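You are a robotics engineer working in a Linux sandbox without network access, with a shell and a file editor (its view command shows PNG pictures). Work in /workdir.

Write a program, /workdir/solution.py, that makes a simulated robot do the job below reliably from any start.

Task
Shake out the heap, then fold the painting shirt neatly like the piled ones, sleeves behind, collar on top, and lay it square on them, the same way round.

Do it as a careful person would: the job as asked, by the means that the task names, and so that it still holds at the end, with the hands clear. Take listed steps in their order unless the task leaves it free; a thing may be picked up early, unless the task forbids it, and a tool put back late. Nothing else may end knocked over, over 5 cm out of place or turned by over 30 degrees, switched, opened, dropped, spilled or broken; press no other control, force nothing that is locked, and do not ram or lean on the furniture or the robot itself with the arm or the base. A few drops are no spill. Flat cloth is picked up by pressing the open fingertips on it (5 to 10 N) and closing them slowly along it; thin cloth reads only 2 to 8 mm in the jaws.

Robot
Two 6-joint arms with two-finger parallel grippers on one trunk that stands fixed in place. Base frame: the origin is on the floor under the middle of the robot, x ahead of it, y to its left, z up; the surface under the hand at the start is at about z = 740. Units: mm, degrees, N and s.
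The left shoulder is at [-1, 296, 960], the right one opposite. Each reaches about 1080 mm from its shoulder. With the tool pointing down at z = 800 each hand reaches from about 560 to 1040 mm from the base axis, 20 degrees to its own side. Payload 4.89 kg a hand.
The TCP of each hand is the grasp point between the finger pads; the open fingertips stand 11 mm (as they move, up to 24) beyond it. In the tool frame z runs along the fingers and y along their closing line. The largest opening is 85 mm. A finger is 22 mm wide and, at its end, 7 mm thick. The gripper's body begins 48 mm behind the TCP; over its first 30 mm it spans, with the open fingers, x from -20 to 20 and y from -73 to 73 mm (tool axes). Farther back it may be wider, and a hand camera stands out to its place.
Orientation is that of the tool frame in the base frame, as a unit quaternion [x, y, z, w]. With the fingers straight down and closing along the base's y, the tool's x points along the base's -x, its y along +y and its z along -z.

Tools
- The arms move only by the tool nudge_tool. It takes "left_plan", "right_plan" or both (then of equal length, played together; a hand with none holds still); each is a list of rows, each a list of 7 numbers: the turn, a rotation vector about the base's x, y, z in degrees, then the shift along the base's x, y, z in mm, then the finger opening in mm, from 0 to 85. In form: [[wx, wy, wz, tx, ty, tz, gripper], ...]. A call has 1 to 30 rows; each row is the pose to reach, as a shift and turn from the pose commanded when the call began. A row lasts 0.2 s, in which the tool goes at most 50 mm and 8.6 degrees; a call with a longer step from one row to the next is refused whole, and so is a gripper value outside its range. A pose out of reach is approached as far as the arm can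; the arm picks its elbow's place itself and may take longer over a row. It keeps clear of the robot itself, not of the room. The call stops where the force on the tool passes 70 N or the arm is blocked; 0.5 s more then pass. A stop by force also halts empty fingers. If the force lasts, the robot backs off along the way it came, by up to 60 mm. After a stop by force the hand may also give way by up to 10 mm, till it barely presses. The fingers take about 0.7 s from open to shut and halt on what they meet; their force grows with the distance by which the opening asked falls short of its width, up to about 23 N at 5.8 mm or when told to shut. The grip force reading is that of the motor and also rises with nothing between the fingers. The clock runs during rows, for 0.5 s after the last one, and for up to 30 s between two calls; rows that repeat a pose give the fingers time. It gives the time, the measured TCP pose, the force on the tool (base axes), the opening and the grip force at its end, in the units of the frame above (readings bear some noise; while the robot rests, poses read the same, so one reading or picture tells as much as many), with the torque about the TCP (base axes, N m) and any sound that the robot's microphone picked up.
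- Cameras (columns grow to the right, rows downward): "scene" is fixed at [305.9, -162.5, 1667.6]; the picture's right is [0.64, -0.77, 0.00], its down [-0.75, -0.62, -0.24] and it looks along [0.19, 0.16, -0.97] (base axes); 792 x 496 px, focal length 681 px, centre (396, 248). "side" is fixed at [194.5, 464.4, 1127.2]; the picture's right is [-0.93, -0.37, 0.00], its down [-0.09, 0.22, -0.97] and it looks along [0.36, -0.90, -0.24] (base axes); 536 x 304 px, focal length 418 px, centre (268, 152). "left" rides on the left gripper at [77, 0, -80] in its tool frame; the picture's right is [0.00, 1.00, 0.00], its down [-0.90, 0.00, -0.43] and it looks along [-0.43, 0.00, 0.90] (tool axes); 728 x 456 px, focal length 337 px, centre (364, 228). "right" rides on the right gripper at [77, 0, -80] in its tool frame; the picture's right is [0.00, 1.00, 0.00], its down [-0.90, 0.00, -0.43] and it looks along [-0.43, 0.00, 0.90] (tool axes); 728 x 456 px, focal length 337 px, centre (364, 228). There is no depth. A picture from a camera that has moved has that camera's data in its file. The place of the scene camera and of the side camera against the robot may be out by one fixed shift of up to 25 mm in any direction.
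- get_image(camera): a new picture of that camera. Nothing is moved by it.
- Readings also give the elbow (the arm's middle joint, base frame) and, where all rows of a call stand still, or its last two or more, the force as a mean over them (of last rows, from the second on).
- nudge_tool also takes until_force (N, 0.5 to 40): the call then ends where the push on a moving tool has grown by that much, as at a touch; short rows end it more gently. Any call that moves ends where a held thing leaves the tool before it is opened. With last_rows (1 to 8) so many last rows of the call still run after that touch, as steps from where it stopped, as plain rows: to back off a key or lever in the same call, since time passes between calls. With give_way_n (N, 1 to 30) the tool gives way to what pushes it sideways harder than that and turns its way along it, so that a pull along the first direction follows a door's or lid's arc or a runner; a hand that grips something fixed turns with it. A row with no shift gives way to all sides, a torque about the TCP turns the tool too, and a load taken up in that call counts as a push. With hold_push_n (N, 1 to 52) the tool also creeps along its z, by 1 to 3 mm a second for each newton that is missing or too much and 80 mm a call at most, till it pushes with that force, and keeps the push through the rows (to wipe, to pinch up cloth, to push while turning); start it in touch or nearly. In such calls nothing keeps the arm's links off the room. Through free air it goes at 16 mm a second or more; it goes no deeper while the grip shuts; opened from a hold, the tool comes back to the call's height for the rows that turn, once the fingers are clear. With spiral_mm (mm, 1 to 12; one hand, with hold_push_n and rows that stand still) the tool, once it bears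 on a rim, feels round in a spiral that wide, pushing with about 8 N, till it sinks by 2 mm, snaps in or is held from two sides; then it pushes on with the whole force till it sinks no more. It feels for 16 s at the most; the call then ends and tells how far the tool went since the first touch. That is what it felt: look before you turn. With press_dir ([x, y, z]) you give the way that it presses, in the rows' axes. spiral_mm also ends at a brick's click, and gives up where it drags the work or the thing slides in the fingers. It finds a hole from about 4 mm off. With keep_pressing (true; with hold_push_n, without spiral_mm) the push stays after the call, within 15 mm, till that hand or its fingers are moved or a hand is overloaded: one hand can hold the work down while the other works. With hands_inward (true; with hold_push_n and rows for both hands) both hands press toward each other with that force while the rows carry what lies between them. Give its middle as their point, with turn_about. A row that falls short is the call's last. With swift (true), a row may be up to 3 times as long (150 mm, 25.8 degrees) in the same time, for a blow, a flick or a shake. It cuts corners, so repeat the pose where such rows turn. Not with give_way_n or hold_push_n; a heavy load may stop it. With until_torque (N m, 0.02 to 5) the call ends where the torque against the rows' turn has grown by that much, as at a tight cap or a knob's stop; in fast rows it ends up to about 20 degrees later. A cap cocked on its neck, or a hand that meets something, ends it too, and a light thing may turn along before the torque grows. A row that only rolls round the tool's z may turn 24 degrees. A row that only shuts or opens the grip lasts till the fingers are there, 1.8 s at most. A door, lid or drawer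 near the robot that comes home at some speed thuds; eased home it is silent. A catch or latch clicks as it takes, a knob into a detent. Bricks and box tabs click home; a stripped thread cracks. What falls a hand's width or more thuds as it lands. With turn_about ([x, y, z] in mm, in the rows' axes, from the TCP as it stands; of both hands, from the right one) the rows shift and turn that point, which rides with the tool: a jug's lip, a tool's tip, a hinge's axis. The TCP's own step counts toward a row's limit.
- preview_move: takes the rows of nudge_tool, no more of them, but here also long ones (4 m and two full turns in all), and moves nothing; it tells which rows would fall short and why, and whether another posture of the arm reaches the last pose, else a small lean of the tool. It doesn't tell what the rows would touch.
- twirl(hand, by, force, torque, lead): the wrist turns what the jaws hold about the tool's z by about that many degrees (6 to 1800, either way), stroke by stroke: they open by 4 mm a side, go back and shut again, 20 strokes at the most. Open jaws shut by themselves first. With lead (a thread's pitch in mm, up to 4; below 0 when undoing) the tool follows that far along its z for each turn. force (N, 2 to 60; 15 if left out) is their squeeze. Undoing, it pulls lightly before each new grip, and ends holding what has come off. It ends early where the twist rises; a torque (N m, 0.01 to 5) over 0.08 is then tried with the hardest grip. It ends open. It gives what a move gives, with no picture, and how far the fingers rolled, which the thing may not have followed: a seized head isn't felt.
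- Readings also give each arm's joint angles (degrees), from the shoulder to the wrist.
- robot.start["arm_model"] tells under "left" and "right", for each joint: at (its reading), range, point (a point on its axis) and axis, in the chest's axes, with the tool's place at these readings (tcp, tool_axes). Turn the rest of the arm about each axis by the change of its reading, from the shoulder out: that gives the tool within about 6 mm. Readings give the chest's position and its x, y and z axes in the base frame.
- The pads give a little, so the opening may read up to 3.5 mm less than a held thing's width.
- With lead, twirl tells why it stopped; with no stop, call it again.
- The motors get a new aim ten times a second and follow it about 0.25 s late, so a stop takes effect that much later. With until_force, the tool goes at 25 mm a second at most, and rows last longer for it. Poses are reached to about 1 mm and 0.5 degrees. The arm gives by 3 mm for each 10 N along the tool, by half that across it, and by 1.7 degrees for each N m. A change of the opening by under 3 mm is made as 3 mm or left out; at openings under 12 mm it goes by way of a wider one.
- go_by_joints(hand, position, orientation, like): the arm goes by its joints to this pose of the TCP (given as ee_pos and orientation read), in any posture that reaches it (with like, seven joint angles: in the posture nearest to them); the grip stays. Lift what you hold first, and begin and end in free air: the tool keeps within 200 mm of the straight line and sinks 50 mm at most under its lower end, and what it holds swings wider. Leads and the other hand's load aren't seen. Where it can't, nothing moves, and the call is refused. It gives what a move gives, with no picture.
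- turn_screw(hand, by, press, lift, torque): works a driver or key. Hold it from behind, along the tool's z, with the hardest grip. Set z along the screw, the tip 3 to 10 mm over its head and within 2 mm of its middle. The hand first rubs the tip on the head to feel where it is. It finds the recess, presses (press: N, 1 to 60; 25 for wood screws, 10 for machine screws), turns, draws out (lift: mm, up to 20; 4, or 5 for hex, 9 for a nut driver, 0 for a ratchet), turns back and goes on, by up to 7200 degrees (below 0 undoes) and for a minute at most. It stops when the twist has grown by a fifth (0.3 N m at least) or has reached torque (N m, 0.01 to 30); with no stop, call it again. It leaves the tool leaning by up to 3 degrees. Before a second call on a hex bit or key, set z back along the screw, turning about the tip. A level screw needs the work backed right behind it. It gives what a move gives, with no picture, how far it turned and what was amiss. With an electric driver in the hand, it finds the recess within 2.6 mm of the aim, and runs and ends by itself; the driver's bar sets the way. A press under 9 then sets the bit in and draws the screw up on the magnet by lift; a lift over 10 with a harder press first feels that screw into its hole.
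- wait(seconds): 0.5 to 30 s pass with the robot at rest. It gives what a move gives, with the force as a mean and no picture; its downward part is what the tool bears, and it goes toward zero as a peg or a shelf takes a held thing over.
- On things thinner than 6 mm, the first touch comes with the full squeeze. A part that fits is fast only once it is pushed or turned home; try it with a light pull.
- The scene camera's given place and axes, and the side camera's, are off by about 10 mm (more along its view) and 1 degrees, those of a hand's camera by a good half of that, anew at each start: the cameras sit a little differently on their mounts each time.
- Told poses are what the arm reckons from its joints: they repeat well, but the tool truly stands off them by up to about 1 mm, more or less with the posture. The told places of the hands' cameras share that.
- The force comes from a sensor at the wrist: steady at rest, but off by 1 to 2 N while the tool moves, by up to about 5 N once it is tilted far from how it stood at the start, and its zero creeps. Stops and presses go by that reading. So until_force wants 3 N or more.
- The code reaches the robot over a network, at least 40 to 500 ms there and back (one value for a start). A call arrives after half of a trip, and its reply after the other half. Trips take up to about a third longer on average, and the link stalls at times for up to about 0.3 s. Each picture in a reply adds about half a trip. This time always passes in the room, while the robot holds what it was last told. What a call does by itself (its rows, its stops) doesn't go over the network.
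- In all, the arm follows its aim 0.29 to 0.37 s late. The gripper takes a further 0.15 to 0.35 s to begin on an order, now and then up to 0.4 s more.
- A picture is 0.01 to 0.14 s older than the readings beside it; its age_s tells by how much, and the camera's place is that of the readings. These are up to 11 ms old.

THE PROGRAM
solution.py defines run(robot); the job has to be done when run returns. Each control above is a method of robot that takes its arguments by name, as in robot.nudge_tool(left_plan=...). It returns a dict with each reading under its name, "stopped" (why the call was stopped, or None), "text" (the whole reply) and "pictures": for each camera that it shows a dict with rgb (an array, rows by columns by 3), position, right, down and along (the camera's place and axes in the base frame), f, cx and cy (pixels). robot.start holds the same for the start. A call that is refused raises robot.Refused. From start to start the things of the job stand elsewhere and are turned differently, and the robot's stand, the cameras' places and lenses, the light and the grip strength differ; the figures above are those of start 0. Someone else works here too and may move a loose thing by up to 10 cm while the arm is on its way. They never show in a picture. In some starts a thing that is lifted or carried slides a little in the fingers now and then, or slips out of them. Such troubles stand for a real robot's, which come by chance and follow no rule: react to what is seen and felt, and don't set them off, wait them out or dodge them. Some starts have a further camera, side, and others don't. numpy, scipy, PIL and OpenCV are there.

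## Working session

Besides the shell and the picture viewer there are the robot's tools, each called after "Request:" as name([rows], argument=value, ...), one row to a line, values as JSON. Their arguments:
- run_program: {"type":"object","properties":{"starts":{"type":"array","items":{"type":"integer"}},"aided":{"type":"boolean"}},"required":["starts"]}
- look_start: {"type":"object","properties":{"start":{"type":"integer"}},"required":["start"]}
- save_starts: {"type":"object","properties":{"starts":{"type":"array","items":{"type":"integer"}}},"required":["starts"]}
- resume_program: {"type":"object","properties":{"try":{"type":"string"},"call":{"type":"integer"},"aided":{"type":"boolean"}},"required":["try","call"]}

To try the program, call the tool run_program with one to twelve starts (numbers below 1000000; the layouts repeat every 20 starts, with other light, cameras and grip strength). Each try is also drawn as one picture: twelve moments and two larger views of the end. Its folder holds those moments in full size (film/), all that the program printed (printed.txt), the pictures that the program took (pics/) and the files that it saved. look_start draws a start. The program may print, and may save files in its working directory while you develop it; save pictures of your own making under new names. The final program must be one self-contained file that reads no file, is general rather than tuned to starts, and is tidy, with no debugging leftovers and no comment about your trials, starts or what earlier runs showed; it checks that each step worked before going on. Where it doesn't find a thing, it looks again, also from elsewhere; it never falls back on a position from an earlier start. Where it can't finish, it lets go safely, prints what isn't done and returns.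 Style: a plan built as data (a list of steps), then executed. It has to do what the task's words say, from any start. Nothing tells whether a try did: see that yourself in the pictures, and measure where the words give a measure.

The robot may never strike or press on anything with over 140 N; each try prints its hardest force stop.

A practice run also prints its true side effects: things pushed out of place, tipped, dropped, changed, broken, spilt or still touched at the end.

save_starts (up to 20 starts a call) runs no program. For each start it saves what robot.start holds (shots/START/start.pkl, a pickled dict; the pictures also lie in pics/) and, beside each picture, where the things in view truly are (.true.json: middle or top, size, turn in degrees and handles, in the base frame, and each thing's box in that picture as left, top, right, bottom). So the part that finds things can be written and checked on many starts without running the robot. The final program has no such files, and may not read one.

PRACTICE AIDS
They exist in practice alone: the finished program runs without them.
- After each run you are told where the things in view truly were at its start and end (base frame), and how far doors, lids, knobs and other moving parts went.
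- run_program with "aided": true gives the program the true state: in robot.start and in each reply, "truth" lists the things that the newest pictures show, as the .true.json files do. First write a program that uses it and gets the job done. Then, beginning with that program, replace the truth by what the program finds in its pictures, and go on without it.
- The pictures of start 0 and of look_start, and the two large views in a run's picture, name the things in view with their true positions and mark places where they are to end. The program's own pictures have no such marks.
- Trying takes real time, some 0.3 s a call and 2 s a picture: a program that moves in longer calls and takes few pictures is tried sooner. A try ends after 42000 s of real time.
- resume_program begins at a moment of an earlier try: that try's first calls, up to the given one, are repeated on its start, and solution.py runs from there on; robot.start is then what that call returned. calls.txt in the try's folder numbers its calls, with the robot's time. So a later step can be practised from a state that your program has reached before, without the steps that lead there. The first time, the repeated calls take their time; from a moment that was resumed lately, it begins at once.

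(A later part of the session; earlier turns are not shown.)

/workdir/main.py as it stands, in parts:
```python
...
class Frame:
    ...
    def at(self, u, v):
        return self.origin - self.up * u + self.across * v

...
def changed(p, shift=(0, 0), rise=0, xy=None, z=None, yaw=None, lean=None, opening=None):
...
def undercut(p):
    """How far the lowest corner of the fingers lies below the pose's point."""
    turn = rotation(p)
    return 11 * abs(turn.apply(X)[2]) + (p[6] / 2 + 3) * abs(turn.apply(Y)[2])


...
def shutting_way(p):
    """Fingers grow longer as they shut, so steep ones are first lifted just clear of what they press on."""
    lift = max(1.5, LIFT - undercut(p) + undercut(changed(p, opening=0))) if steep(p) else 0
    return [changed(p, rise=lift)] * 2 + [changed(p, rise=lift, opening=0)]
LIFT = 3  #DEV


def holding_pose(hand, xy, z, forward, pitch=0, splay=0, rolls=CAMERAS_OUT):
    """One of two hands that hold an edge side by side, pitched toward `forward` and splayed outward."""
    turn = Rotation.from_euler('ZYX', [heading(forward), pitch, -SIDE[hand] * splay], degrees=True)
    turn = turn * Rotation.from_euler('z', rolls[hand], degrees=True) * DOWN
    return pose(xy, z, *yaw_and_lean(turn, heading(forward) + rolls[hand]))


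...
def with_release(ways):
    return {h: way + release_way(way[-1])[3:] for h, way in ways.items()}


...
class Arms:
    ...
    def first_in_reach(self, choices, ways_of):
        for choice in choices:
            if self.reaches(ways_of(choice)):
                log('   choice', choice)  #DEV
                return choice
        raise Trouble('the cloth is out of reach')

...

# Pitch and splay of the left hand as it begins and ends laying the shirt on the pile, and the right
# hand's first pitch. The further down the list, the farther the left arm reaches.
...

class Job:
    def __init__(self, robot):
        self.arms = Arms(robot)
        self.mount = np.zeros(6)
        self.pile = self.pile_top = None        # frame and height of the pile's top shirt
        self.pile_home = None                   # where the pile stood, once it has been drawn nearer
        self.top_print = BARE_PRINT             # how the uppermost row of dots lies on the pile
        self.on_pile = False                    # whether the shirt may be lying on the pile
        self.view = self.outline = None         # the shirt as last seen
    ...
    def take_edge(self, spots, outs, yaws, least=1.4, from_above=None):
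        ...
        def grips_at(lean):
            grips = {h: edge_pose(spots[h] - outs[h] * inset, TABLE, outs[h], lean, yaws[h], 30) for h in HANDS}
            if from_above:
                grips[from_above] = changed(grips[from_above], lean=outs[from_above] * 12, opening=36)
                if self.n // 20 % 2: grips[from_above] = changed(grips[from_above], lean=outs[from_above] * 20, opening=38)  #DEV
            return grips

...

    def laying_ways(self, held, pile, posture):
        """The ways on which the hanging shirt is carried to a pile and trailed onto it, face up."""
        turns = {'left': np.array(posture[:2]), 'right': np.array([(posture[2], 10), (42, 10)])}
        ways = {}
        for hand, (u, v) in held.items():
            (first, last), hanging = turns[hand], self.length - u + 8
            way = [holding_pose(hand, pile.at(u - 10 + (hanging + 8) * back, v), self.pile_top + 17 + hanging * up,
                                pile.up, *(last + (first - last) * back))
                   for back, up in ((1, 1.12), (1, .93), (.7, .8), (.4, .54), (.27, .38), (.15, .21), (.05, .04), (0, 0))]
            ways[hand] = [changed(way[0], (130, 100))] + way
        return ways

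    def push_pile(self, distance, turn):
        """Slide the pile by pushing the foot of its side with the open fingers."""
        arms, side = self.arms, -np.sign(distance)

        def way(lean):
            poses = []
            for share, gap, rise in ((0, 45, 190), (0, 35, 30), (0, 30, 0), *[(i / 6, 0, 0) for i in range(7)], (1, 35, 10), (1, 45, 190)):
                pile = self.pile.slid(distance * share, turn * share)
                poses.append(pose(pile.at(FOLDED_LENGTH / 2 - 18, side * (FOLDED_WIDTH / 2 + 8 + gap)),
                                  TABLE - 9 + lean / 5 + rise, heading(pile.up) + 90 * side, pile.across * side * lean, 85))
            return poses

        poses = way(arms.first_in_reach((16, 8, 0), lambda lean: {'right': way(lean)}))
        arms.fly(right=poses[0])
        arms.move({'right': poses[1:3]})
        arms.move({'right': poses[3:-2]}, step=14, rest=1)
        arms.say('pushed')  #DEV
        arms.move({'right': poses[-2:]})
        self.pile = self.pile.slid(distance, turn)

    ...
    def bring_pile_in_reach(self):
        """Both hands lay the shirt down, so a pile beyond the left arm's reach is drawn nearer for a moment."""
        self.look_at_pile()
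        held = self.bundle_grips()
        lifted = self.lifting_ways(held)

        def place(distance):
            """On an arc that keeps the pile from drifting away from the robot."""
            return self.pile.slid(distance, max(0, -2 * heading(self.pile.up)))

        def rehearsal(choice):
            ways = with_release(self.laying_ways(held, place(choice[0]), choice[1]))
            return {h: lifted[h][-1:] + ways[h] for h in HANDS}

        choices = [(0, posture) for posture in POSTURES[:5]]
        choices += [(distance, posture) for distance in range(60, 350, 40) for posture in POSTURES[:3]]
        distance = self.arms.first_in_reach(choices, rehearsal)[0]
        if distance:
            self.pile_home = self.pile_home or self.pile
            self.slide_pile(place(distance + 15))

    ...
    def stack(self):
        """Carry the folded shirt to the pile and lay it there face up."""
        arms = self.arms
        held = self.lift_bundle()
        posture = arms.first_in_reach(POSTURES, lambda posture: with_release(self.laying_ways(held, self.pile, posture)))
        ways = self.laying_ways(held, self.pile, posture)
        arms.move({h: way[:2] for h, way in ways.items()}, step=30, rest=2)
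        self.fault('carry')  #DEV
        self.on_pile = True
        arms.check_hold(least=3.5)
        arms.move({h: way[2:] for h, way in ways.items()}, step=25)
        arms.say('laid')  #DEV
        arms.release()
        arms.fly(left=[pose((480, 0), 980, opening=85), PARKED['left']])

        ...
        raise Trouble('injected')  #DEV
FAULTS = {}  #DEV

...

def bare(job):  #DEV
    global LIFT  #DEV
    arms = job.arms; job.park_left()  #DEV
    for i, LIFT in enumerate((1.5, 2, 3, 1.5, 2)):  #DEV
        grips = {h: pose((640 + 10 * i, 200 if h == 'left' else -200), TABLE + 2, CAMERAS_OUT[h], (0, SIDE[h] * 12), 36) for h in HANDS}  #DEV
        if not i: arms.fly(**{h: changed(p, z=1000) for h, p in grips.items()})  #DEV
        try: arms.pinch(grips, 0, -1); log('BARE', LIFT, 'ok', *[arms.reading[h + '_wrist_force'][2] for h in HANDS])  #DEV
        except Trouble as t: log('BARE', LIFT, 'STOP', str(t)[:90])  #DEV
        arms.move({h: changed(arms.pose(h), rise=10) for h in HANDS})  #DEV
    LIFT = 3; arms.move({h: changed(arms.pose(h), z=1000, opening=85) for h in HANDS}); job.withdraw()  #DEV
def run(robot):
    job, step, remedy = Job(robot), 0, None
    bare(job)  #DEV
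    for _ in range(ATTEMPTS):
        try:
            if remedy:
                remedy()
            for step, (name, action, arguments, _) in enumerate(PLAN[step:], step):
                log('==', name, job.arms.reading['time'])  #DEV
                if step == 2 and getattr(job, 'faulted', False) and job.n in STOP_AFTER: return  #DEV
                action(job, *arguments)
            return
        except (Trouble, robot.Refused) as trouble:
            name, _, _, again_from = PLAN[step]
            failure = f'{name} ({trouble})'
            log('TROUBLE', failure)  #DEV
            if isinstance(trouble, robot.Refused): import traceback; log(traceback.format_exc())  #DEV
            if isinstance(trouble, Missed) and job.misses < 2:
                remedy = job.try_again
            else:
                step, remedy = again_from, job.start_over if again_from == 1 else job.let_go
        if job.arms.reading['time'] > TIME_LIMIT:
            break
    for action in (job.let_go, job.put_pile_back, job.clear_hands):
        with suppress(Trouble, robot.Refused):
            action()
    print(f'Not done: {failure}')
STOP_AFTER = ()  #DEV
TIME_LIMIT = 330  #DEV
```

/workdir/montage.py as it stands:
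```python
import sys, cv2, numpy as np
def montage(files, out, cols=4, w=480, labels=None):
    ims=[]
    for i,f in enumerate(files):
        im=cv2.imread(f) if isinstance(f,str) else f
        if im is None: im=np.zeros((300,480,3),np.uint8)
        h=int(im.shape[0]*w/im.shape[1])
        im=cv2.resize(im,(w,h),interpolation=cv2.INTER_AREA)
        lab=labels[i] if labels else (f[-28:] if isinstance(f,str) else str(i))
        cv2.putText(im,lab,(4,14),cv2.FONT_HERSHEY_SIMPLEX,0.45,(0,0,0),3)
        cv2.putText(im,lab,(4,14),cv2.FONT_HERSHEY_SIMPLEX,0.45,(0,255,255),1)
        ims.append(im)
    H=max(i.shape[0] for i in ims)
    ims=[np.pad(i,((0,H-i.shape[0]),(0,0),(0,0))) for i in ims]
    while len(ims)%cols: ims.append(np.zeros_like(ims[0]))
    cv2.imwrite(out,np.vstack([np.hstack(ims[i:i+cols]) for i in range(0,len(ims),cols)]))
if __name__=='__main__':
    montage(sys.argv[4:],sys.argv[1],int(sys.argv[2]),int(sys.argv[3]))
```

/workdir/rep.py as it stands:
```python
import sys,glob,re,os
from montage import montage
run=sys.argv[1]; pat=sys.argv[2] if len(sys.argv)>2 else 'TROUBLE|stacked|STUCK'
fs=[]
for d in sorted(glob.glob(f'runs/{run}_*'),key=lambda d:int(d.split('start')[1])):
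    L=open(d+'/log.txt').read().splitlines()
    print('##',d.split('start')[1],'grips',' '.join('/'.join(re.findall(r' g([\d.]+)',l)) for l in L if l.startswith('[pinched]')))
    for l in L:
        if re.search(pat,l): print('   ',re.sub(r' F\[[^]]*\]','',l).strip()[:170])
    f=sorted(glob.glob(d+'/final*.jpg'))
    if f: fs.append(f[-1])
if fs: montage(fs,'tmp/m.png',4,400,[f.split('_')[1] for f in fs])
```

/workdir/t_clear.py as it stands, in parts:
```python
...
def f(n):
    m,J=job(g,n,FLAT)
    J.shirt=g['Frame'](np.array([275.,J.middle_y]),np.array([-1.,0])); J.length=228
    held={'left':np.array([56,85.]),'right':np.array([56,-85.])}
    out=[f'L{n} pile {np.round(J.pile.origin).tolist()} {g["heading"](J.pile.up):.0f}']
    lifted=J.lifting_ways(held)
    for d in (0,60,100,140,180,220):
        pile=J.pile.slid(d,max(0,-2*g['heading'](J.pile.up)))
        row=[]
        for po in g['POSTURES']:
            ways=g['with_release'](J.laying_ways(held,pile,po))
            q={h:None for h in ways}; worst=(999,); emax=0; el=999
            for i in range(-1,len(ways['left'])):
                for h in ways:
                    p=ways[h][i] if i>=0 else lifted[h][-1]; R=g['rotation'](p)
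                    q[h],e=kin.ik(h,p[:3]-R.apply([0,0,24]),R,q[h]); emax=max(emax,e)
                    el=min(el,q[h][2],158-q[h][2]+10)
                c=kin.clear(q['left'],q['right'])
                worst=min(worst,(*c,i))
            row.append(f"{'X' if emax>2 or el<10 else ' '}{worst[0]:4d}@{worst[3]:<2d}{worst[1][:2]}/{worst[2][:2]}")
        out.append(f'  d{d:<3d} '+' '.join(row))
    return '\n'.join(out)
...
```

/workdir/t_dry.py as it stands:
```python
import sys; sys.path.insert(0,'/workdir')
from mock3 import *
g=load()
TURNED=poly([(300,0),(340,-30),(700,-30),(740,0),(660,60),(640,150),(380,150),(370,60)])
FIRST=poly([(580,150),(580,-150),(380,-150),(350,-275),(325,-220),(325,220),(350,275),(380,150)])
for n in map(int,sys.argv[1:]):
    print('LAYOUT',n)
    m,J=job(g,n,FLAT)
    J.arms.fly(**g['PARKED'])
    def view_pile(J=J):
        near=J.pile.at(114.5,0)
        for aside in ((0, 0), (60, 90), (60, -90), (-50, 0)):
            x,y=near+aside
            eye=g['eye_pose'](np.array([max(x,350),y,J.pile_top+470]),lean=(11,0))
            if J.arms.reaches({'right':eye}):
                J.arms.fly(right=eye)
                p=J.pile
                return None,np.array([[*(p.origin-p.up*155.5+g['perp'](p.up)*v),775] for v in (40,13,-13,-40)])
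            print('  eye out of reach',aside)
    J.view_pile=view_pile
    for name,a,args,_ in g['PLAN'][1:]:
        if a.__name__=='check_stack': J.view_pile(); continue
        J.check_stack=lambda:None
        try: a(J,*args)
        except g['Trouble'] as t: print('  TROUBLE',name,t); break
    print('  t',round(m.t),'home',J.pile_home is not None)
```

```bash
cd /workdir && sed -e "s/for po in g\['POSTURES'\]:/for po in (((58,10),(42,10),58),((58,10),(42,20),58),((58,0),(42,20),58),((70,10),(42,20),70),((70,0),(42,20),70),((70,0),(42,20),50),((58,10),(38,28),58)):/" -e "s/(0,60,100,140,180,220)/(0,60,100,140,180)/" t_clear.py > t_clear2.py && python3 t_clear2.py 7 9 4 3 13 17 6 0 5 19 11 16; for d in runs/029_*; do echo $d $(grep "choice (" $d/log.txt | tr '\n' ' ') $(grep -m1 stacked $d/log.txt); done; grep -A5 "have the pile in reach" runs/029_start69/log.txt | cut -c1-200
```

```text
L7 pile [470.0, -477.0] -2
  d0   X  43@2 gr/sh    43@2 gr/sh X 108@-1gr/gr X  30@1 gr/sh X 108@-1gr/gr X 108@-1gr/gr    43@2 gr/sh
  d60     41@2 gr/sh    41@2 gr/sh    44@2 gr/sh    49@2 gr/sh X  50@1 gr/sh X  42@1 gr/sh    41@2 gr/sh
  d100    52@2 gr/sh    52@2 gr/sh    52@2 gr/sh    59@2 gr/sh    59@2 gr/sh    52@2 gr/sh    52@2 gr/sh
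  d140    70@2 gr/sh    70@2 gr/sh    68@2 gr/sh    77@2 gr/sh    75@2 gr/sh    69@2 gr/sh    70@2 gr/sh
  d180    95@2 gr/sh    95@2 gr/sh    91@2 gr/sh   101@2 gr/sh    97@0 gr/gr    93@2 gr/sh    95@2 gr/sh
L9 pile [442.0, -477.0] 8
  d0      21@2 ca/up    21@2 ca/up X   6@1 gr/sh    28@2 ca/sh X  15@1 gr/sh X   5@1 gr/sh    21@2 ca/up
  d60     -2@2 gr/sh    -2@2 gr/sh     4@2 gr/sh     6@2 gr/sh    12@2 gr/sh     1@2 gr/sh    -2@2 gr/sh
  d100    -5@2 gr/sh    -5@2 gr/sh    -2@2 gr/sh     2@2 gr/sh     6@2 gr/sh    -4@2 gr/sh    -5@2 gr/sh
  d140     4@2 gr/sh     4@2 gr/sh     4@2 gr/sh    10@2 gr/sh    11@2 gr/sh     2@2 gr/sh     4@2 gr/sh
  d180    22@2 gr/sh    22@2 gr/sh    20@2 gr/sh    28@2 gr/sh    26@2 gr/sh    19@2 gr/sh    22@2 gr/sh
L4 pile [469.0, -450.0] 5
  d0      39@2 gr/sh    39@2 gr/sh X  29@1 gr/sh    45@1 gr/up X  30@1 gr/sh X  23@1 gr/sh    39@2 gr/sh
  d60     34@2 gr/sh    34@2 gr/sh    37@2 gr/sh    42@2 gr/sh    45@2 gr/sh    36@2 gr/sh    34@2 gr/sh
  d100    43@2 gr/sh    43@2 gr/sh    43@2 gr/sh    50@2 gr/sh    51@2 gr/sh    43@2 gr/sh    43@2 gr/sh
  d140    60@2 gr/sh    60@2 gr/sh    58@2 gr/sh    67@2 gr/sh    65@2 gr/sh    59@2 gr/sh    60@2 gr/sh
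  d180    84@2 gr/sh    84@2 gr/sh    80@2 gr/sh    89@2 gr/sh    86@2 gr/sh    81@2 gr/sh    84@2 gr/sh
L3 pile [493.0, -530.0] 15
  d0   X  59@1 ca/sh X  59@1 ca/sh X  18@2 ca/sh X  64@1 ca/sh X  51@2 ca/sh X  45@2 ca/sh X  59@1 ca/sh
  d60     44@1 ca/up    44@1 ca/up X  49@1 ca/sh    47@1 ca/up X  51@1 ca/sh X  42@1 ca/sh    44@1 ca/up
  d100    41@1 ca/up    41@1 ca/up    52@2 gr/sh    46@1 ca/up    55@1 gr/up    48@2 gr/sh    41@1 ca/up
  d140    26@2 gr/sh    26@2 gr/sh    33@2 gr/sh    34@2 gr/sh    41@2 gr/sh    30@2 gr/sh    26@2 gr/sh
  d180    17@2 gr/sh    17@2 gr/sh    22@2 gr/sh    25@2 gr/sh    30@2 gr/sh    19@2 gr/sh    17@2 gr/sh
L13 pile [463.0, -479.0] 21
  d0      27@1 ca/up    27@1 ca/up X  46@1 ca/up    29@1 ca/up X  50@1 ca/up X  43@1 ca/sh    27@1 ca/up
  d60      6@2 ca/up     6@2 ca/up    24@2 ca/up    13@1 ca/up    31@1 ca/up    25@2 ca/sh     6@2 ca/up
  d100     3@2 gr/sh     3@2 gr/sh    12@2 gr/sh    10@2 gr/sh    19@2 gr/sh     7@2 gr/sh     3@2 gr/sh
  d140   -16@2 gr/sh   -16@2 gr/sh    -8@2 gr/sh    -8@2 gr/sh    -1@2 gr/sh   -13@2 gr/sh   -16@2 gr/sh
  d180   -23@2 gr/sh   -23@2 gr/sh   -19@2 gr/sh   -16@2 gr/sh   -12@2 gr/sh   -23@2 gr/sh   -23@2 gr/sh
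L17 pile [469.0, -514.0] 15
  d0   X  37@1 ca/up    37@1 ca/up X  26@1 ca/sh    40@1 ca/up X  46@1 ca/sh X  40@1 ca/sh    37@1 ca/up
  d60     21@2 ca/up    21@2 ca/up    39@2 ca/up    27@1 ca/up X  45@1 ca/up X  41@2 ca/sh    21@2 ca/up
  d100    15@2 gr/sh    15@2 gr/sh    24@2 gr/sh    22@2 gr/sh    31@2 gr/sh    19@2 gr/sh    15@2 gr/sh
  d140    -1@2 gr/sh    -1@2 gr/sh     6@2 gr/sh     7@2 gr/sh    14@2 gr/sh     2@2 gr/sh    -1@2 gr/sh
  d180    -6@2 gr/sh    -6@2 gr/sh    -2@2 gr/sh     1@2 gr/sh     6@2 gr/sh    -5@2 gr/sh    -6@2 gr/sh
L6 pile [484.0, -505.0] -12
  d0   X 108@-1gr/gr X 108@-1gr/gr X 108@-1gr/gr X 108@-1gr/gr X 108@-1gr/gr X 108@-1gr/gr X 108@-1gr/gr
  d60  X  68@2 gr/sh    68@2 gr/sh X  54@1 gr/sh    75@1 gr/up X 108@-1gr/gr X 108@-1gr/gr    68@2 gr/sh
  d100    69@2 gr/sh    69@2 gr/sh    71@2 gr/sh    75@1 gr/up    77@1 gr/up    71@2 gr/sh    69@2 gr/sh
  d140    73@2 gr/sh    73@2 gr/sh    74@2 gr/sh    79@1 gr/up    80@1 gr/up    75@2 gr/sh    73@2 gr/sh
  d180    93@2 gr/sh    93@2 gr/sh    93@2 gr/sh    99@1 gr/up    97@0 gr/gr    94@2 gr/sh    93@2 gr/sh
L0 pile [557.0, -676.0] -14
  d0   X 108@-1gr/gr X 108@-1gr/gr X 108@-1gr/gr X 108@-1gr/gr X 108@-1gr/gr X 108@-1gr/gr X 108@-1gr/gr
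  d60  X 108@-1gr/gr X 108@-1gr/gr X 108@-1gr/gr X 108@-1gr/gr X 108@-1gr/gr X 108@-1gr/gr X 108@-1gr/gr
  d100 X 108@-1gr/gr X 108@-1gr/gr X 108@-1gr/gr X 108@-1gr/gr X 108@-1gr/gr X 108@-1gr/gr X 108@-1gr/gr
  d140 X 108@-1gr/gr X 108@-1gr/gr X 108@-1gr/gr X 108@-1gr/gr X 108@-1gr/gr X 108@-1gr/gr X 108@-1gr/gr
  d180 X 108@-1gr/gr   108@-1gr/gr X 104@3 gr/gr X 108@-1gr/gr X 108@-1gr/gr X 108@-1gr/gr   108@-1gr/gr
L5 pile [571.0, -735.0] -24
  d0   X 108@-1gr/gr X 108@-1gr/gr X 108@-1gr/gr X 108@-1gr/gr X 108@-1gr/gr X 108@-1gr/gr X 108@-1gr/gr
  d60  X 108@-1gr/gr X 108@-1gr/gr X 108@-1gr/gr X 108@-1gr/gr X 108@-1gr/gr X 108@-1gr/gr X 108@-1gr/gr
  d100 X 108@-1gr/gr X 108@-1gr/gr X 108@-1gr/gr X 108@-1gr/gr X 108@-1gr/gr X 108@-1gr/gr X 108@-1gr/gr
  d140 X 108@-1gr/gr X 108@-1gr/gr X 108@-1gr/gr X 108@-1gr/gr X 108@-1gr/gr X 108@-1gr/gr X 108@-1gr/gr
  d180 X 108@-1gr/gr X 108@-1gr/gr X 108@-1gr/gr X 108@-1gr/gr X 108@-1gr/gr X 108@-1gr/gr X 108@-1gr/gr
L19 pile [475.0, -689.0] -28
  d0   X 108@-1gr/gr X 108@-1gr/gr X 108@-1gr/gr X 108@-1gr/gr X  93@5 gr/ba X  93@5 gr/ba X 108@-1gr/gr
  d60  X 108@-1gr/gr X 108@-1gr/gr X 108@-1gr/gr X 108@-1gr/gr X 108@-1gr/gr X 108@-1gr/gr X 108@-1gr/gr
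  d100 X 108@-1gr/gr X 108@-1gr/gr X 108@-1gr/gr X 108@-1gr/gr X 108@-1gr/gr X 108@-1gr/gr X  93@4 ca/sh
  d140 X 108@-1gr/gr X 108@-1gr/gr X 101@8 gr/sh X 108@-1gr/gr X 108@-1gr/gr X 108@-1gr/gr X 108@-1gr/gr
  d180 X  96@1 gr/up    96@1 gr/up X 108@-1gr/gr X  97@1 gr/up X 108@-1gr/gr X 108@-1gr/gr    96@1 gr/up
L11 pile [503.0, -597.0] -31
  d0   X 108@-1gr/gr X 108@-1gr/gr X 108@-1gr/gr X 108@-1gr/gr X 108@-1gr/gr X 108@-1gr/gr X 108@-1gr/gr
  d60  X 108@-1gr/gr X 108@-1gr/gr X 108@-1gr/gr X 108@-1gr/gr X 108@-1gr/gr X 108@-1gr/gr X 108@-1gr/gr
  d100 X 108@-1gr/gr X 108@-1gr/gr X 108@-1gr/gr X 108@-1gr/gr X 108@-1gr/gr X 108@-1gr/gr X 108@-1gr/gr
  d140 X 108@-1gr/gr X 108@-1gr/gr X 108@-1gr/gr X 108@-1gr/gr X 108@-1gr/gr X 108@-1gr/gr X 108@-1gr/gr
  d180 X 108@-1gr/gr   108@-1gr/gr X  97@1 gr/gr X 108@-1gr/gr X 108@-1gr/gr X 108@-1gr/gr   108@-1gr/gr
L16 pile [529.0, -653.0] -8
  d0   X 108@-1gr/gr X 108@-1gr/gr X 108@-1gr/gr X 108@-1gr/gr X 108@-1gr/gr X 108@-1gr/gr X 108@-1gr/gr
  d60  X 108@-1gr/gr X 108@-1gr/gr X 108@-1gr/gr X 108@-1gr/gr X 108@-1gr/gr X 108@-1gr/gr X 108@-1gr/gr
  d100 X  81@1 ca/sh X  81@1 ca/sh X 101@1 gr/sh X  94@1 ca/sh X 108@-1gr/gr X 108@-1gr/gr X  81@1 ca/sh
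  d140 X 103@1 gr/up X 103@1 gr/up X 108@-1gr/gr X  94@1 gr/sh X 108@-1gr/gr X 108@-1gr/gr X 103@1 gr/up
  d180 X  99@1 gr/up    99@1 gr/up X  75@1 gr/sh X  97@1 gr/up X 108@-1gr/gr X 108@-1gr/gr    99@1 gr/up
runs/029_start20 choice (180, ((45, 10), (42, 10), 45)) choice ((45, 10), (42, 10), 45) stacked [157.6, 7.5, -1.8, 22.0] [10.6, 221.4, -92.2, 103.9]
runs/029_start31 choice (180, ((45, 10), (42, 10), 45)) choice ((45, 10), (42, 10), 45) stacked [150.8, 2.5, -3.7, 22.0] [2.8, 215.1, -101.1, 97.4]
runs/029_start42 choice (0, ((45, 10), (42, 10), 45)) choice ((45, 10), (42, 10), 45) stacked [154.6, 4.0, -2.2, 22.0] [7.2, 223.7, -89.6, 102.4]
runs/029_start50 choice (60, ((58, 10), (42, 20), 58)) choice ((45, 10), (42, 10), 45) stacked [149.1, 15.2, -3.3, 22.0] [6.1, 220.3, -89.7, 104.4]
runs/029_start58 choice (100, ((58, 10), (42, 20), 58)) choice ((45, 10), (42, 10), 45) stacked [165.0, -4.9, 4.8, 22.0] [8.9, 222.8, -104.2, 100.5]
runs/029_start59 choice (180, ((58, 10), (42, 20), 58)) choice ((45, 10), (42, 10), 45) stacked [153.9, -1.4, 3.0, 22.0] [10.6, 222.3, -100.3, 101.5]
runs/029_start65 choice (220, ((58, 10), (42, 20), 58)) choice ((45, 10), (42, 10), 45) stacked [147.1, 1.7, -2.3, 22.0] [4.8, 215.0, -94.2, 98.4]
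runs/029_start69 choice (0, ((58, 10), (42, 20), 58)) choice ((58, 10), (42, 20), 58) stacked [154.0, 6.7, -2.9, 22.0] [5.1, 227.2, -94.7, 102.6]
runs/029_start73 choice (0, ((45, 10), (42, 10), 45)) choice ((45, 10), (42, 10), 45) stacked [151.3, 8.1, -2.4, 22.0] [6.3, 226.3, -92.1, 103.0]
runs/029_start76 choice (180, ((58, 10), (42, 20), 58)) choice ((45, 10), (42, 10), 45) stacked [156.7, 0.5, 3.2, 22.0] [7.1, 222.2, -99.9, 102.6]
runs/029_start87 choice (100, ((58, 10), (42, 20), 58)) choice ((25, 10), (42, 10), 25)
runs/029_start97 choice (0, ((45, 10), (42, 10), 45)) choice ((45, 10), (42, 10), 45) stacked [149.3, 13.2, -2.7, 22.0] [4.9, 223.4, -93.0, 104.9]
== have the pile in reach of both hands 300.2
   truth [[312, 48, 752], [318, -55, 753], [405, -53, 751], [401, 52, 753]] [288, -5, 743] 0.3 775.0
   pile [442.5, -476.1] 8.0 774.8
   preview left hand would fall short: row 4 (row 4: the arm would meet the other arm; short by 20.0 mm and 0.0 degrees; another posture of the arm reaches the l
   preview left hand would fall short: row 4, 5 (row 4: the arm would meet the other arm; short by 34.0 mm and 0.0 degrees; another posture of the arm reaches th
   choice (0, ((58, 10), (42, 20), 58))
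```

```bash
cd /workdir && cp main.py main_v4.py && python3 - <<'EOF'
import re
s=open('main.py').read()
def rep(a,b,n=1):
    global s
    assert s.count(a)==n,(a,s.count(a))
    s=s.replace(a,b)
rep('''    lift = max(1.5, LIFT - undercut(p)''','''    lift = max(1.5, 3 - undercut(p)''')
rep('LIFT = 3  #DEV\n','')
s=s[:s.index('def bare(job):')]+s[s.index('def run(robot):'):]
rep('    bare(job)  #DEV\n','')
rep('TIME_LIMIT = 330  #DEV','TIME_LIMIT = 700  #DEV')
rep('''                if self.n // 20 % 2: grips[from_above] = changed(grips[from_above], lean=outs[from_above] * 20, opening=38)  #DEV
''','')
a=s.index('# Pitch and splay of the left hand as it begins'); b=s.index('class Job:')
s=s[:a]+'''# Ways to lay the shirt on the pile: the first pitch of both hands, and the last pitch and splay of the
# left one. More pitch keeps that hand clear of the right shoulder, more splay lets it reach farther.
POSTURES = ((45, 42, 10), (58, 42, 20), (68, 42, 20), (58, 38, 28))


'''+s[b:]
a=s.index('    def laying_ways('); b=s.index('    def push_pile(')
s=s[:a]+'''    def laying_ways(self, held, pile, posture, spare=0):
        """The ways on which the hanging shirt is carried to a pile and trailed onto it, face up.

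        For a rehearsal they begin `spare` mm nearer the robot.
        """
        first, ways = np.array([posture[0], 10]), {}
        start = self.length + 6 - .7 * (first[0] - 45) + spare      # cloth hangs out beyond pitched fingers
        for hand, (u, v) in held.items():
            last, hanging = np.array(posture[1:] if hand == 'left' else (42, 10)), self.length - u + 8
            way = [holding_pose(hand, pile.at(start * back + (u - 10) * (1 - back), v), self.pile_top + 17 + hanging * up,
                                pile.up, *(first * back + last * (1 - back)))
                   for back, up in ((1, 1.12), (1, .93), (.7, .8), (.4, .54), (.27, .38), (.15, .21), (.05, .04), (0, 0))]
            ways[hand] = [changed(way[0], (130, 100))] + way
        return ways

'''+s[b:]
rep('''self.laying_ways(held, place(choice[0]), choice[1]))''','''self.laying_ways(held, place(choice[0]), choice[1], spare=13))''')
rep('''        choices = [(0, posture) for posture in POSTURES[:5]]
        choices += [(distance, posture) for distance in range(60, 350, 40) for posture in POSTURES[:3]]
''','''        choices = [(distance, posture) for distance in (0, *range(60, 350, 40)) for posture in POSTURES[1:3]]
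''')
rep('''        posture = arms.first_in_reach(POSTURES, lambda posture: with_release(self.laying_ways(held, self.pile, posture)))
''','''        choices = [(posture, spare) for spare in (8, 0) for posture in POSTURES]
        if self.n in FORCE68: choices = choices[2:]  #DEV
        posture = arms.first_in_reach(choices, lambda choice: with_release(self.laying_ways(held, self.pile, *choice)))[0]
''')
rep('FAULTS = {}  #DEV',"FAULTS = {62: {('carry', 1): 'left'}, 93: {('fold', 2): 'right'}}; FORCE68 = (95,)  #DEV")
open('main.py','w').write(s)
EOF
cp main.py solution.py; python3 t_dry.py 7 9 1 3; ls runs | sed 's/.*start//' | sort -n | uniq | tr '\n' ' '
```

```text
LAYOUT 7
call 38 stack:971 {'left reach': (-13, [401, -284, 1003]), 'left straight': (-26, [401, -284, 1003])}
call 39 stack:975 {'left straight': (-3, [271, -384, 986])}
call 40 stack:977 release:310 {'left straight': (3, [469, -372, 823])}
  t 106 home False
LAYOUT 9
call 39 stack:975 {'arms': (11, (('cam', 'upper'), 1))}
call 40 stack:977 release:310 {'left straight': (14, [426, -385, 824])}
  t 107 home False
LAYOUT 1
  t 130 home True
LAYOUT 3
call 51 put_pile_back:1000 slide_pile:925 push_pile:911 {'right elbow': (12, [344, -349, 758])}
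call 52 put_pile_back:1000 slide_pile:925 push_pile:912 {'right elbow': (4, [361, -414, 758])}
call 53 put_pile_back:1000 slide_pile:925 push_pile:914 {'right elbow': (5, [362, -416, 768])}
  t 130 home True
0 1 2 3 4 5 6 7 8 9 10 11 16 17 18 19 20 21 25 27 31 36 37 39 40 41 42 45 50 56 58 59 61 65 69 73 76 81 87 97 101 121 141 161 181 201 221 
```

```bash
cd /workdir && python3 - <<'EOF'
s=open('main.py').read()
def rep(a,b,n=1):
    global s
    assert s.count(a)==n,(a,s.count(a))
    s=s.replace(a,b)
rep("For a rehearsal they begin `spare` mm nearer the robot.","For a rehearsal they also go farther back, by the share `spare`.")
rep(" - .7 * (first[0] - 45) + spare      #"," - .7 * (first[0] - 45)      #")
rep("""                   for back, up in ((1, 1.12), (1, .93), (.7, .8), (.4, .54), (.27, .38), (.15, .21), (.05, .04), (0, 0))]""",
"""                   for back, up in ((1, 1.12), (1 + spare, .93), (.7, .8), (.4, .54), (.27, .38), (.15, .21), (.05, .04), (0, 0))]""")
rep("changed(way[0], (130, 100))","changed(way[0], (120, 125))")
rep("spare=13","spare=.07"); rep("for spare in (8, 0)","for spare in (.04, 0)")
open('main.py','w').write(s)
EOF
cp main.py solution.py; python3 t_dry.py 7 9 4 13 & python3 t_dry.py 6 12 17 8; wait
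```

```text
LAYOUT 7
  t 128 home True
LAYOUT 9
call 39 stack:975 {'arms': (11, (('cam', 'upper'), 1))}
call 40 stack:977 release:310 {'left straight': (14, [426, -385, 824])}
  t 107 home False
LAYOUT 4
call 40 stack:977 release:310 {'left straight': (0, [457, -357, 824])}
  t 106 home False
LAYOUT 13
  t 108 home False
LAYOUT 6
call 46 stack:977 release:310 {'left straight': (10, [487, -310, 824])}
  t 131 home True
LAYOUT 12
  t 130 home True
LAYOUT 17
call 38 stack:971 {'left straight': (6, [251, -483, 1003])}
call 39 stack:975 {'left straight': (12, [251, -483, 986])}
  t 108 home False
LAYOUT 8
call 38 stack:971 {'left straight': (-3, [292, -434, 1003])}
call 39 stack:975 {'left straight': (5, [292, -434, 986])}
  t 107 home False
```

Request:
run_program(starts=[241,43,44,46,47,48,49,52,54,95,62,93], aided=true)

```text
start 241: the program ran to its end; ended at 341 s after 212 calls; force stops 0; side effects: none; picture: runs/030_start241/film.png
truly, at the start (base frame, mm): yellow painting shirt middle [417.0, -129.0, 772.0], its own corners (two of the hem, then the upper outer ends) [[496.0, -125.0, 741.0], [424.0, -133.0, 741.0], [368.0, -31.0, 741.0], [472.0, -206.0, 741.0]], the middle of its top edge [333.0, -107.0, 745.0], 20% lying open; folded painting shirt middle [409.0, -575.0, 771.0], turned -74.0 degrees; folded painting shirt middle [418.0, -563.0, 750.0], turned -77.0 degrees
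truly, at the end (base frame, mm): yellow painting shirt middle [389.0, -571.0, 795.0], its own corners (two of the hem, then the upper outer ends) [[473.0, -497.0, 801.0], [485.0, -628.0, 790.0], [423.0, -618.0, 795.0], [380.0, -540.0, 794.0]], the middle of its top edge [492.0, -545.0, 786.0], 27% lying open; folded painting shirt middle [405.0, -573.0, 771.0], turned -75.0 degrees; folded painting shirt middle [415.0, -563.0, 750.0], turned -77.0 degrees

start 43: the program ran to its end; ended at 305 s after 181 calls; force stops 0; side effects: none; picture: runs/030_start43/film.png
truly, at the start (base frame, mm): yellow painting shirt middle [417.0, -129.0, 772.0], its own corners (two of the hem, then the upper outer ends) [[496.0, -124.0, 741.0], [424.0, -133.0, 741.0], [368.0, -31.0, 741.0], [472.0, -206.0, 741.0]], the middle of its top edge [333.0, -107.0, 745.0], 20% lying open; folded painting shirt middle [382.0, -560.0, 771.0], turned -75.0 degrees; folded painting shirt middle [392.0, -548.0, 750.0], turned -78.0 degrees
truly, at the end (base frame, mm): yellow painting shirt middle [364.0, -565.0, 795.0], its own corners (two of the hem, then the upper outer ends) [[453.0, -510.0, 796.0], [473.0, -573.0, 795.0], [388.0, -605.0, 791.0], [339.0, -531.0, 797.0]], the middle of its top edge [462.0, -538.0, 789.0], 27% lying open; folded painting shirt middle [380.0, -562.0, 771.0], turned -76.0 degrees; folded painting shirt middle [390.0, -553.0, 750.0], turned -77.0 degrees

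start 44: the program ran to its end; ended at 354 s after 188 calls; force stops 0; side effects: none; picture: runs/030_start44/film.png
truly, at the start (base frame, mm): yellow painting shirt middle [417.0, -129.0, 772.0], its own corners (two of the hem, then the upper outer ends) [[496.0, -124.0, 741.0], [424.0, -133.0, 741.0], [368.0, -31.0, 741.0], [472.0, -206.0, 741.0]], the middle of its top edge [333.0, -107.0, 745.0], 20% lying open; folded painting shirt middle [355.0, -460.0, 771.0], turned -85.0 degrees; folded painting shirt middle [367.0, -452.0, 750.0], turned -87.0 degrees
truly, at the end (base frame, mm): yellow painting shirt middle [347.0, -463.0, 794.0], its own corners (two of the hem, then the upper outer ends) [[445.0, -402.0, 796.0], [455.0, -486.0, 796.0], [350.0, -513.0, 790.0], [335.0, -422.0, 793.0]], the middle of its top edge [440.0, -455.0, 787.0], 28% lying open; folded painting shirt middle [356.0, -460.0, 771.0], turned -85.0 degrees; folded painting shirt middle [368.0, -452.0, 750.0], turned -87.0 degrees

start 46: the program ran to its end; ended at 323 s after 179 calls; force stops 0; side effects: none; picture: runs/030_start46/film.png
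truly, at the start (base frame, mm): yellow painting shirt middle [417.0, -129.0, 772.0], its own corners (two of the hem, then the upper outer ends) [[496.0, -124.0, 741.0], [424.0, -133.0, 741.0], [368.0, -31.0, 741.0], [472.0, -206.0, 741.0]], the middle of its top edge [333.0, -107.0, 745.0], 20% lying open; folded painting shirt middle [372.0, -481.0, 771.0], turned -102.0 degrees; folded painting shirt middle [382.0, -483.0, 750.0], turned -104.0 degrees
truly, at the end (base frame, mm): yellow painting shirt middle [365.0, -472.0, 794.0], its own corners (two of the hem, then the upper outer ends) [[473.0, -447.0, 792.0], [448.0, -534.0, 798.0], [355.0, -518.0, 792.0], [356.0, -446.0, 788.0]], the middle of its top edge [469.0, -492.0, 789.0], 28% lying open; folded painting shirt middle [373.0, -475.0, 771.0], turned -99.0 degrees

start 47: the program ran to its end; ended at 211 s after 122 calls; force stops 0; side effects: none; picture: runs/030_start47/film.png
truly, at the start (base frame, mm): yellow painting shirt middle [423.0, -111.0, 772.0], its own corners (two of the hem, then the upper outer ends) [[344.0, -115.0, 741.0], [416.0, -107.0, 741.0], [472.0, -209.0, 741.0], [368.0, -34.0, 741.0]], the middle of its top edge [507.0, -133.0, 745.0], 20% lying open; folded painting shirt middle [356.0, -473.0, 771.0], turned -92.0 degrees; folded painting shirt middle [366.0, -472.0, 750.0], turned -95.0 degrees
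truly, at the end (base frame, mm): yellow painting shirt middle [339.0, -474.0, 794.0], its own corners (two of the hem, then the upper outer ends) [[436.0, -427.0, 794.0], [430.0, -520.0, 791.0], [349.0, -530.0, 791.0], [321.0, -444.0, 799.0]], the middle of its top edge [443.0, -476.0, 790.0], 27% lying open; folded painting shirt middle [358.0, -473.0, 771.0], turned -92.0 degrees; folded painting shirt middle [368.0, -472.0, 750.0], turned -95.0 degrees

start 48: the program ran to its end; ended at 298 s after 153 calls; force stops 0; side effects: none; picture: runs/030_start48/film.png
truly, at the start (base frame, mm): yellow painting shirt middle [417.0, -129.0, 772.0], its own corners (two of the hem, then the upper outer ends) [[496.0, -124.0, 741.0], [424.0, -133.0, 741.0], [368.0, -31.0, 741.0], [472.0, -206.0, 741.0]], the middle of its top edge [333.0, -107.0, 745.0], 20% lying open; folded painting shirt middle [394.0, -504.0, 771.0], turned -80.0 degrees; folded painting shirt middle [405.0, -492.0, 750.0], turned -83.0 degrees
truly, at the end (base frame, mm): yellow painting shirt middle [387.0, -500.0, 794.0], its own corners (two of the hem, then the upper outer ends) [[481.0, -438.0, 793.0], [497.0, -524.0, 792.0], [383.0, -534.0, 801.0], [388.0, -453.0, 792.0]], the middle of its top edge [488.0, -483.0, 789.0], 28% lying open; folded painting shirt middle [398.0, -503.0, 771.0], turned -80.0 degrees; folded painting shirt middle [408.0, -491.0, 750.0], turned -83.0 degrees

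start 49: the program ran to its end; ended at 317 s after 151 calls; force stops 0; side effects: none; picture: runs/030_start49/film.png
truly, at the start (base frame, mm): yellow painting shirt middle [417.0, -129.0, 772.0], its own corners (two of the hem, then the upper outer ends) [[496.0, -124.0, 741.0], [424.0, -133.0, 741.0], [368.0, -31.0, 741.0], [472.0, -206.0, 741.0]], the middle of its top edge [333.0, -107.0, 745.0], 20% lying open; folded painting shirt middle [329.0, -493.0, 771.0], turned -82.0 degrees; folded painting shirt middle [341.0, -483.0, 750.0], turned -85.0 degrees
truly, at the end (base frame, mm): yellow painting shirt middle [316.0, -488.0, 794.0], its own corners (two of the hem, then the upper outer ends) [[418.0, -445.0, 792.0], [420.0, -516.0, 791.0], [330.0, -539.0, 791.0], [316.0, -440.0, 790.0]], the middle of its top edge [421.0, -479.0, 789.0], 28% lying open; folded painting shirt middle [331.0, -493.0, 771.0], turned -82.0 degrees; folded painting shirt middle [343.0, -483.0, 750.0], turned -85.0 degrees

start 52: the program ran to its end; ended at 193 s after 122 calls; force stops 0; side effects: none; picture: runs/030_start52/film.png
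truly, at the start (base frame, mm): yellow painting shirt middle [423.0, -61.0, 772.0], its own corners (two of the hem, then the upper outer ends) [[344.0, -65.0, 741.0], [416.0, -57.0, 741.0], [472.0, -159.0, 741.0], [368.0, 16.0, 741.0]], the middle of its top edge [507.0, -83.0, 745.0], 20% lying open; folded painting shirt middle [400.0, -414.0, 771.0], turned -95.0 degrees; folded painting shirt middle [410.0, -416.0, 750.0], turned -98.0 degrees
truly, at the end (base frame, mm): yellow painting shirt middle [391.0, -411.0, 794.0], its own corners (two of the hem, then the upper outer ends) [[501.0, -376.0, 792.0], [460.0, -489.0, 795.0], [399.0, -460.0, 795.0], [381.0, -382.0, 787.0]], the middle of its top edge [495.0, -424.0, 790.0], 28% lying open; folded painting shirt middle [402.0, -414.0, 771.0], turned -95.0 degrees; folded painting shirt middle [412.0, -416.0, 750.0], turned -98.0 degrees

start 54: the program ran to its end; ended at 244 s after 153 calls; force stops 0; side effects: none; picture: runs/030_start54/film.png
truly, at the start (base frame, mm): yellow painting shirt middle [417.0, -29.0, 772.0], its own corners (two of the hem, then the upper outer ends) [[496.0, -25.0, 741.0], [424.0, -33.0, 741.0], [368.0, 69.0, 741.0], [472.0, -106.0, 741.0]], the middle of its top edge [333.0, -7.0, 745.0], 20% lying open; folded painting shirt middle [369.0, -368.0, 771.0], turned -78.0 degrees; folded painting shirt middle [379.0, -356.0, 750.0], turned -81.0 degrees
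truly, at the end (base frame, mm): yellow painting shirt middle [364.0, -367.0, 795.0], its own corners (two of the hem, then the upper outer ends) [[443.0, -272.0, 789.0], [455.0, -418.0, 795.0], [361.0, -410.0, 798.0], [369.0, -321.0, 790.0]], the middle of its top edge [469.0, -348.0, 784.0], 29% lying open; folded painting shirt middle [369.0, -368.0, 771.0], turned -78.0 degrees; folded painting shirt middle [379.0, -356.0, 750.0], turned -81.0 degrees

start 95: the program ran to its end; ended at 358 s after 172 calls; force stops 0; side effects: none; picture: runs/030_start95/film.png
truly, at the start (base frame, mm): yellow painting shirt middle [417.0, -129.0, 772.0], its own corners (two of the hem, then the upper outer ends) [[496.0, -124.0, 741.0], [424.0, -133.0, 741.0], [368.0, -31.0, 741.0], [472.0, -206.0, 741.0]], the middle of its top edge [333.0, -107.0, 745.0], 20% lying open; folded painting shirt middle [408.0, -458.0, 771.0], turned -80.0 degrees; folded painting shirt middle [419.0, -446.0, 750.0], turned -82.0 degrees
truly, at the end (base frame, mm): yellow painting shirt middle [396.0, -459.0, 796.0], its own corners (two of the hem, then the upper outer ends) [[482.0, -393.0, 795.0], [508.0, -485.0, 798.0], [401.0, -505.0, 796.0], [374.0, -424.0, 805.0]], the middle of its top edge [494.0, -439.0, 791.0], 27% lying open; folded painting shirt middle [412.0, -457.0, 771.0], turned -80.0 degrees; folded painting shirt middle [422.0, -445.0, 750.0], turned -83.0 degrees

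start 62: the program ran to its end; ended at 599 s after 336 calls; force stops 0; side effects: none; picture: runs/030_start62/film.png
truly, at the start (base frame, mm): yellow painting shirt middle [417.0, -129.0, 772.0], its own corners (two of the hem, then the upper outer ends) [[496.0, -124.0, 741.0], [424.0, -133.0, 741.0], [368.0, -31.0, 741.0], [472.0, -206.0, 741.0]], the middle of its top edge [333.0, -107.0, 745.0], 20% lying open; folded painting shirt middle [403.0, -513.0, 771.0], turned -56.0 degrees; folded painting shirt middle [408.0, -508.0, 750.0], turned -59.0 degrees
truly, at the end (base frame, mm): yellow painting shirt middle [393.0, -518.0, 794.0], its own corners (two of the hem, then the upper outer ends) [[459.0, -415.0, 797.0], [504.0, -503.0, 793.0], [408.0, -541.0, 786.0], [361.0, -491.0, 786.0]], the middle of its top edge [473.0, -463.0, 788.0], 30% lying open; folded painting shirt middle [405.0, -512.0, 771.0], turned -56.0 degrees; folded painting shirt middle [410.0, -507.0, 750.0], turned -59.0 degrees

start 93: the program ran to its end; ended at 436 s after 236 calls; force stops 0; side effects: none; picture: runs/030_start93/film.png
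truly, at the start (base frame, mm): yellow painting shirt middle [423.0, -111.0, 772.0], its own corners (two of the hem, then the upper outer ends) [[344.0, -115.0, 741.0], [416.0, -107.0, 741.0], [472.0, -209.0, 741.0], [368.0, -34.0, 741.0]], the middle of its top edge [507.0, -133.0, 745.0], 20% lying open; folded painting shirt middle [356.0, -521.0, 771.0], turned -69.0 degrees; folded painting shirt middle [364.0, -512.0, 750.0], turned -72.0 degrees
truly, at the end (base frame, mm): yellow painting shirt middle [348.0, -520.0, 794.0], its own corners (two of the hem, then the upper outer ends) [[434.0, -442.0, 791.0], [445.0, -545.0, 791.0], [364.0, -558.0, 791.0], [329.0, -482.0, 791.0]], the middle of its top edge [446.0, -495.0, 789.0], 28% lying open; folded painting shirt middle [357.0, -520.0, 771.0], turned -69.0 degrees; folded painting shirt middle [366.0, -511.0, 750.0], turned -72.0 degrees
```

```bash
cd /workdir; python3 rep.py 030 'TROUBLE|stacked|STUCK|FAULT|choice \(' | cut -c1-200
```

```text
## 43 grips 2.5/2.5 2.8/3.2 2.5/3.2 2.5/1.5 3.2/4.0 4.0/2.5 2.8/2.8 6.8/7.2
    choice (60, (58, 42, 20))
    choice ((45, 42, 10), 0.04)
    stacked [165.3, -6.8, 2.2, 22.0] [11.6, 226.6, -91.6, 95.5]
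    stacked [165.1, -6.9, 2.2, 22.0] [11.3, 226.2, -91.6, 94.8]
## 44 grips 1.9/3.0 3.0/2.2 3.0/4.4 0.0/1.9 3.7/3.3 1.9/2.2 2.2/3.7 3.7/2.2 3.0/3.0 5.2/7.8 5.9/7.0
    TROUBLE shake the shirt out and spread it face down (the fingers missed the cloth)
    choice (0, (58, 42, 20))
    TROUBLE lay the shirt on the pile (the fingers missed the cloth)
    choice ((45, 42, 10), 0.04)
    stacked [158.1, -5.5, 5.5, 22.0] [10.0, 221.2, -101.2, 100.7]
## 46 grips 2.5/2.5 2.5/2.9 2.9/3.6 2.1/2.1 2.1/4.0 3.6/2.1 3.2/3.2 7.6/7.6
    choice (60, (58, 42, 20))
    choice ((45, 42, 10), 0.04)
    stacked [149.6, 3.2, -3.3, 22.0] [0.1, 221.9, -97.9, 97.9]
    stacked [149.7, 3.2, -3.3, 22.0] [0.2, 221.8, -98.0, 97.8]
## 47 grips 3.2/2.4 2.0/2.4 2.4/6.0 4.1/3.2 3.6/3.2 6.5/8.3
    choice (0, (58, 42, 20))
    choice ((58, 42, 20), 0.04)
    stacked [163.1, -5.0, 3.4, 22.0] [9.7, 230.8, -102.9, 96.9]
## 48 grips 2.4/2.4 3.2/2.4 2.0/3.2 2.0/2.8 2.4/3.6 4.1/2.4 3.2/2.8 7.1/6.9
    choice (0, (58, 42, 20))
    choice ((58, 42, 20), 0.04)
    stacked [152.8, 3.5, -2.2, 22.0] [7.5, 219.1, -93.9, 99.6]
## 49 grips 2.3/3.9 3.1/3.1 3.1/3.1 2.3/2.3 2.3/3.6 3.9/2.3 3.6/2.9 8.8/6.8
    choice (0, (58, 42, 20))
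    choice ((58, 42, 20), 0.04)
    stacked [161.1, 10.8, -4.4, 22.0] [5.5, 227.9, -94.2, 98.3]
## 52 grips 4.0/2.9 2.3/3.2 2.3/4.4 3.6/1.6 2.9/3.2 8.1/8.1
    choice (0, (58, 42, 20))
    choice ((58, 42, 20), 0.04)
    stacked [153.7, 2.0, -3.5, 22.0] [3.9, 223.3, -100.6, 101.2]
## 54 grips 2.3/3.5 3.5/2.9 3.2/3.5 2.9/2.9 2.3/3.5 3.5/2.9 2.3/2.3 8.4/7.2
    choice (0, (58, 42, 20))
    choice ((58, 42, 20), 0.04)
    stacked [144.7, -1.2, -3.2, 22.0] [-1.0, 218.9, -108.4, 108.2]
## 62 grips 2.3/2.0 3.6/2.9 2.9/4.0 2.3/2.3 2.3/4.4 3.6/2.3 2.3/2.9 7.2/8.8 3.6/6.0 3.6/3.2 4.4/2.9 2.9/5.6 2.0/4.0 4.4/6.0 2.3/2.3 2.3/4.0 3.6/2.3 3.6/4.0 7.2/6.8
    choice (0, (58, 42, 20))
    choice ((45, 42, 10), 0.04)
    FAULT carry left
    TROUBLE lay the shirt on the pile (injected)
    choice (0, (58, 42, 20))
    choice ((45, 42, 10), 0.04)
    stacked [163.8, 2.0, 2.8, 22.0] [8.6, 222.2, -102.0, 99.1]
## 93 grips 2.8/3.2 1.2/2.8 3.2/4.5 1.5/2.5 2.0/3.5 4.0/2.5 4.8/3.2 2.5/2.5 2.5/2.0 2.5/3.5 4.5/2.0 2.8/2.0 6.0/8.0
    TROUBLE shake the shirt out and spread it face down (the fingers missed the cloth)
    FAULT fold right
    TROUBLE fold in the right side (injected)
    choice (0, (58, 42, 20))
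    choice ((58, 42, 20), 0.04)
    stacked [152.0, 4.3, -3.0, 22.0] [4.9, 222.3, -99.3, 99.9]
## 95 grips 2.5/2.1 2.9/2.9 2.5/3.6 1.5/2.1 2.5/4.0 3.2/2.5 2.5/1.5 3.2/2.9 4.0/6.1 7.2/7.2
    TROUBLE fold the hem up to the collar (the fingers missed the cloth)
    choice (0, (58, 42, 20))
    TROUBLE lay the shirt on the pile (the fingers missed the cloth)
    choice ((68, 42, 20), 0.04)
    stacked [159.1, -1.5, 4.6, 22.0] [7.2, 224.7, -101.7, 94.5]
## 241 grips 2.0/2.3 3.3/3.6 3.3/5.0 1.7/2.3 4.0/5.0 2.3/2.3 2.6/3.6 3.3/2.3 3.6/2.0 7.6/8.2
    choice (60, (58, 42, 20))
    choice ((45, 42, 10), 0.04)
    stacked [157.4, 5.5, 0.5, 22.0] [11.3, 227.1, -95.8, 100.9]
    stacked [157.2, 5.8, 0.5, 22.0] [10.4, 226.6, -95.6, 100.1]
```

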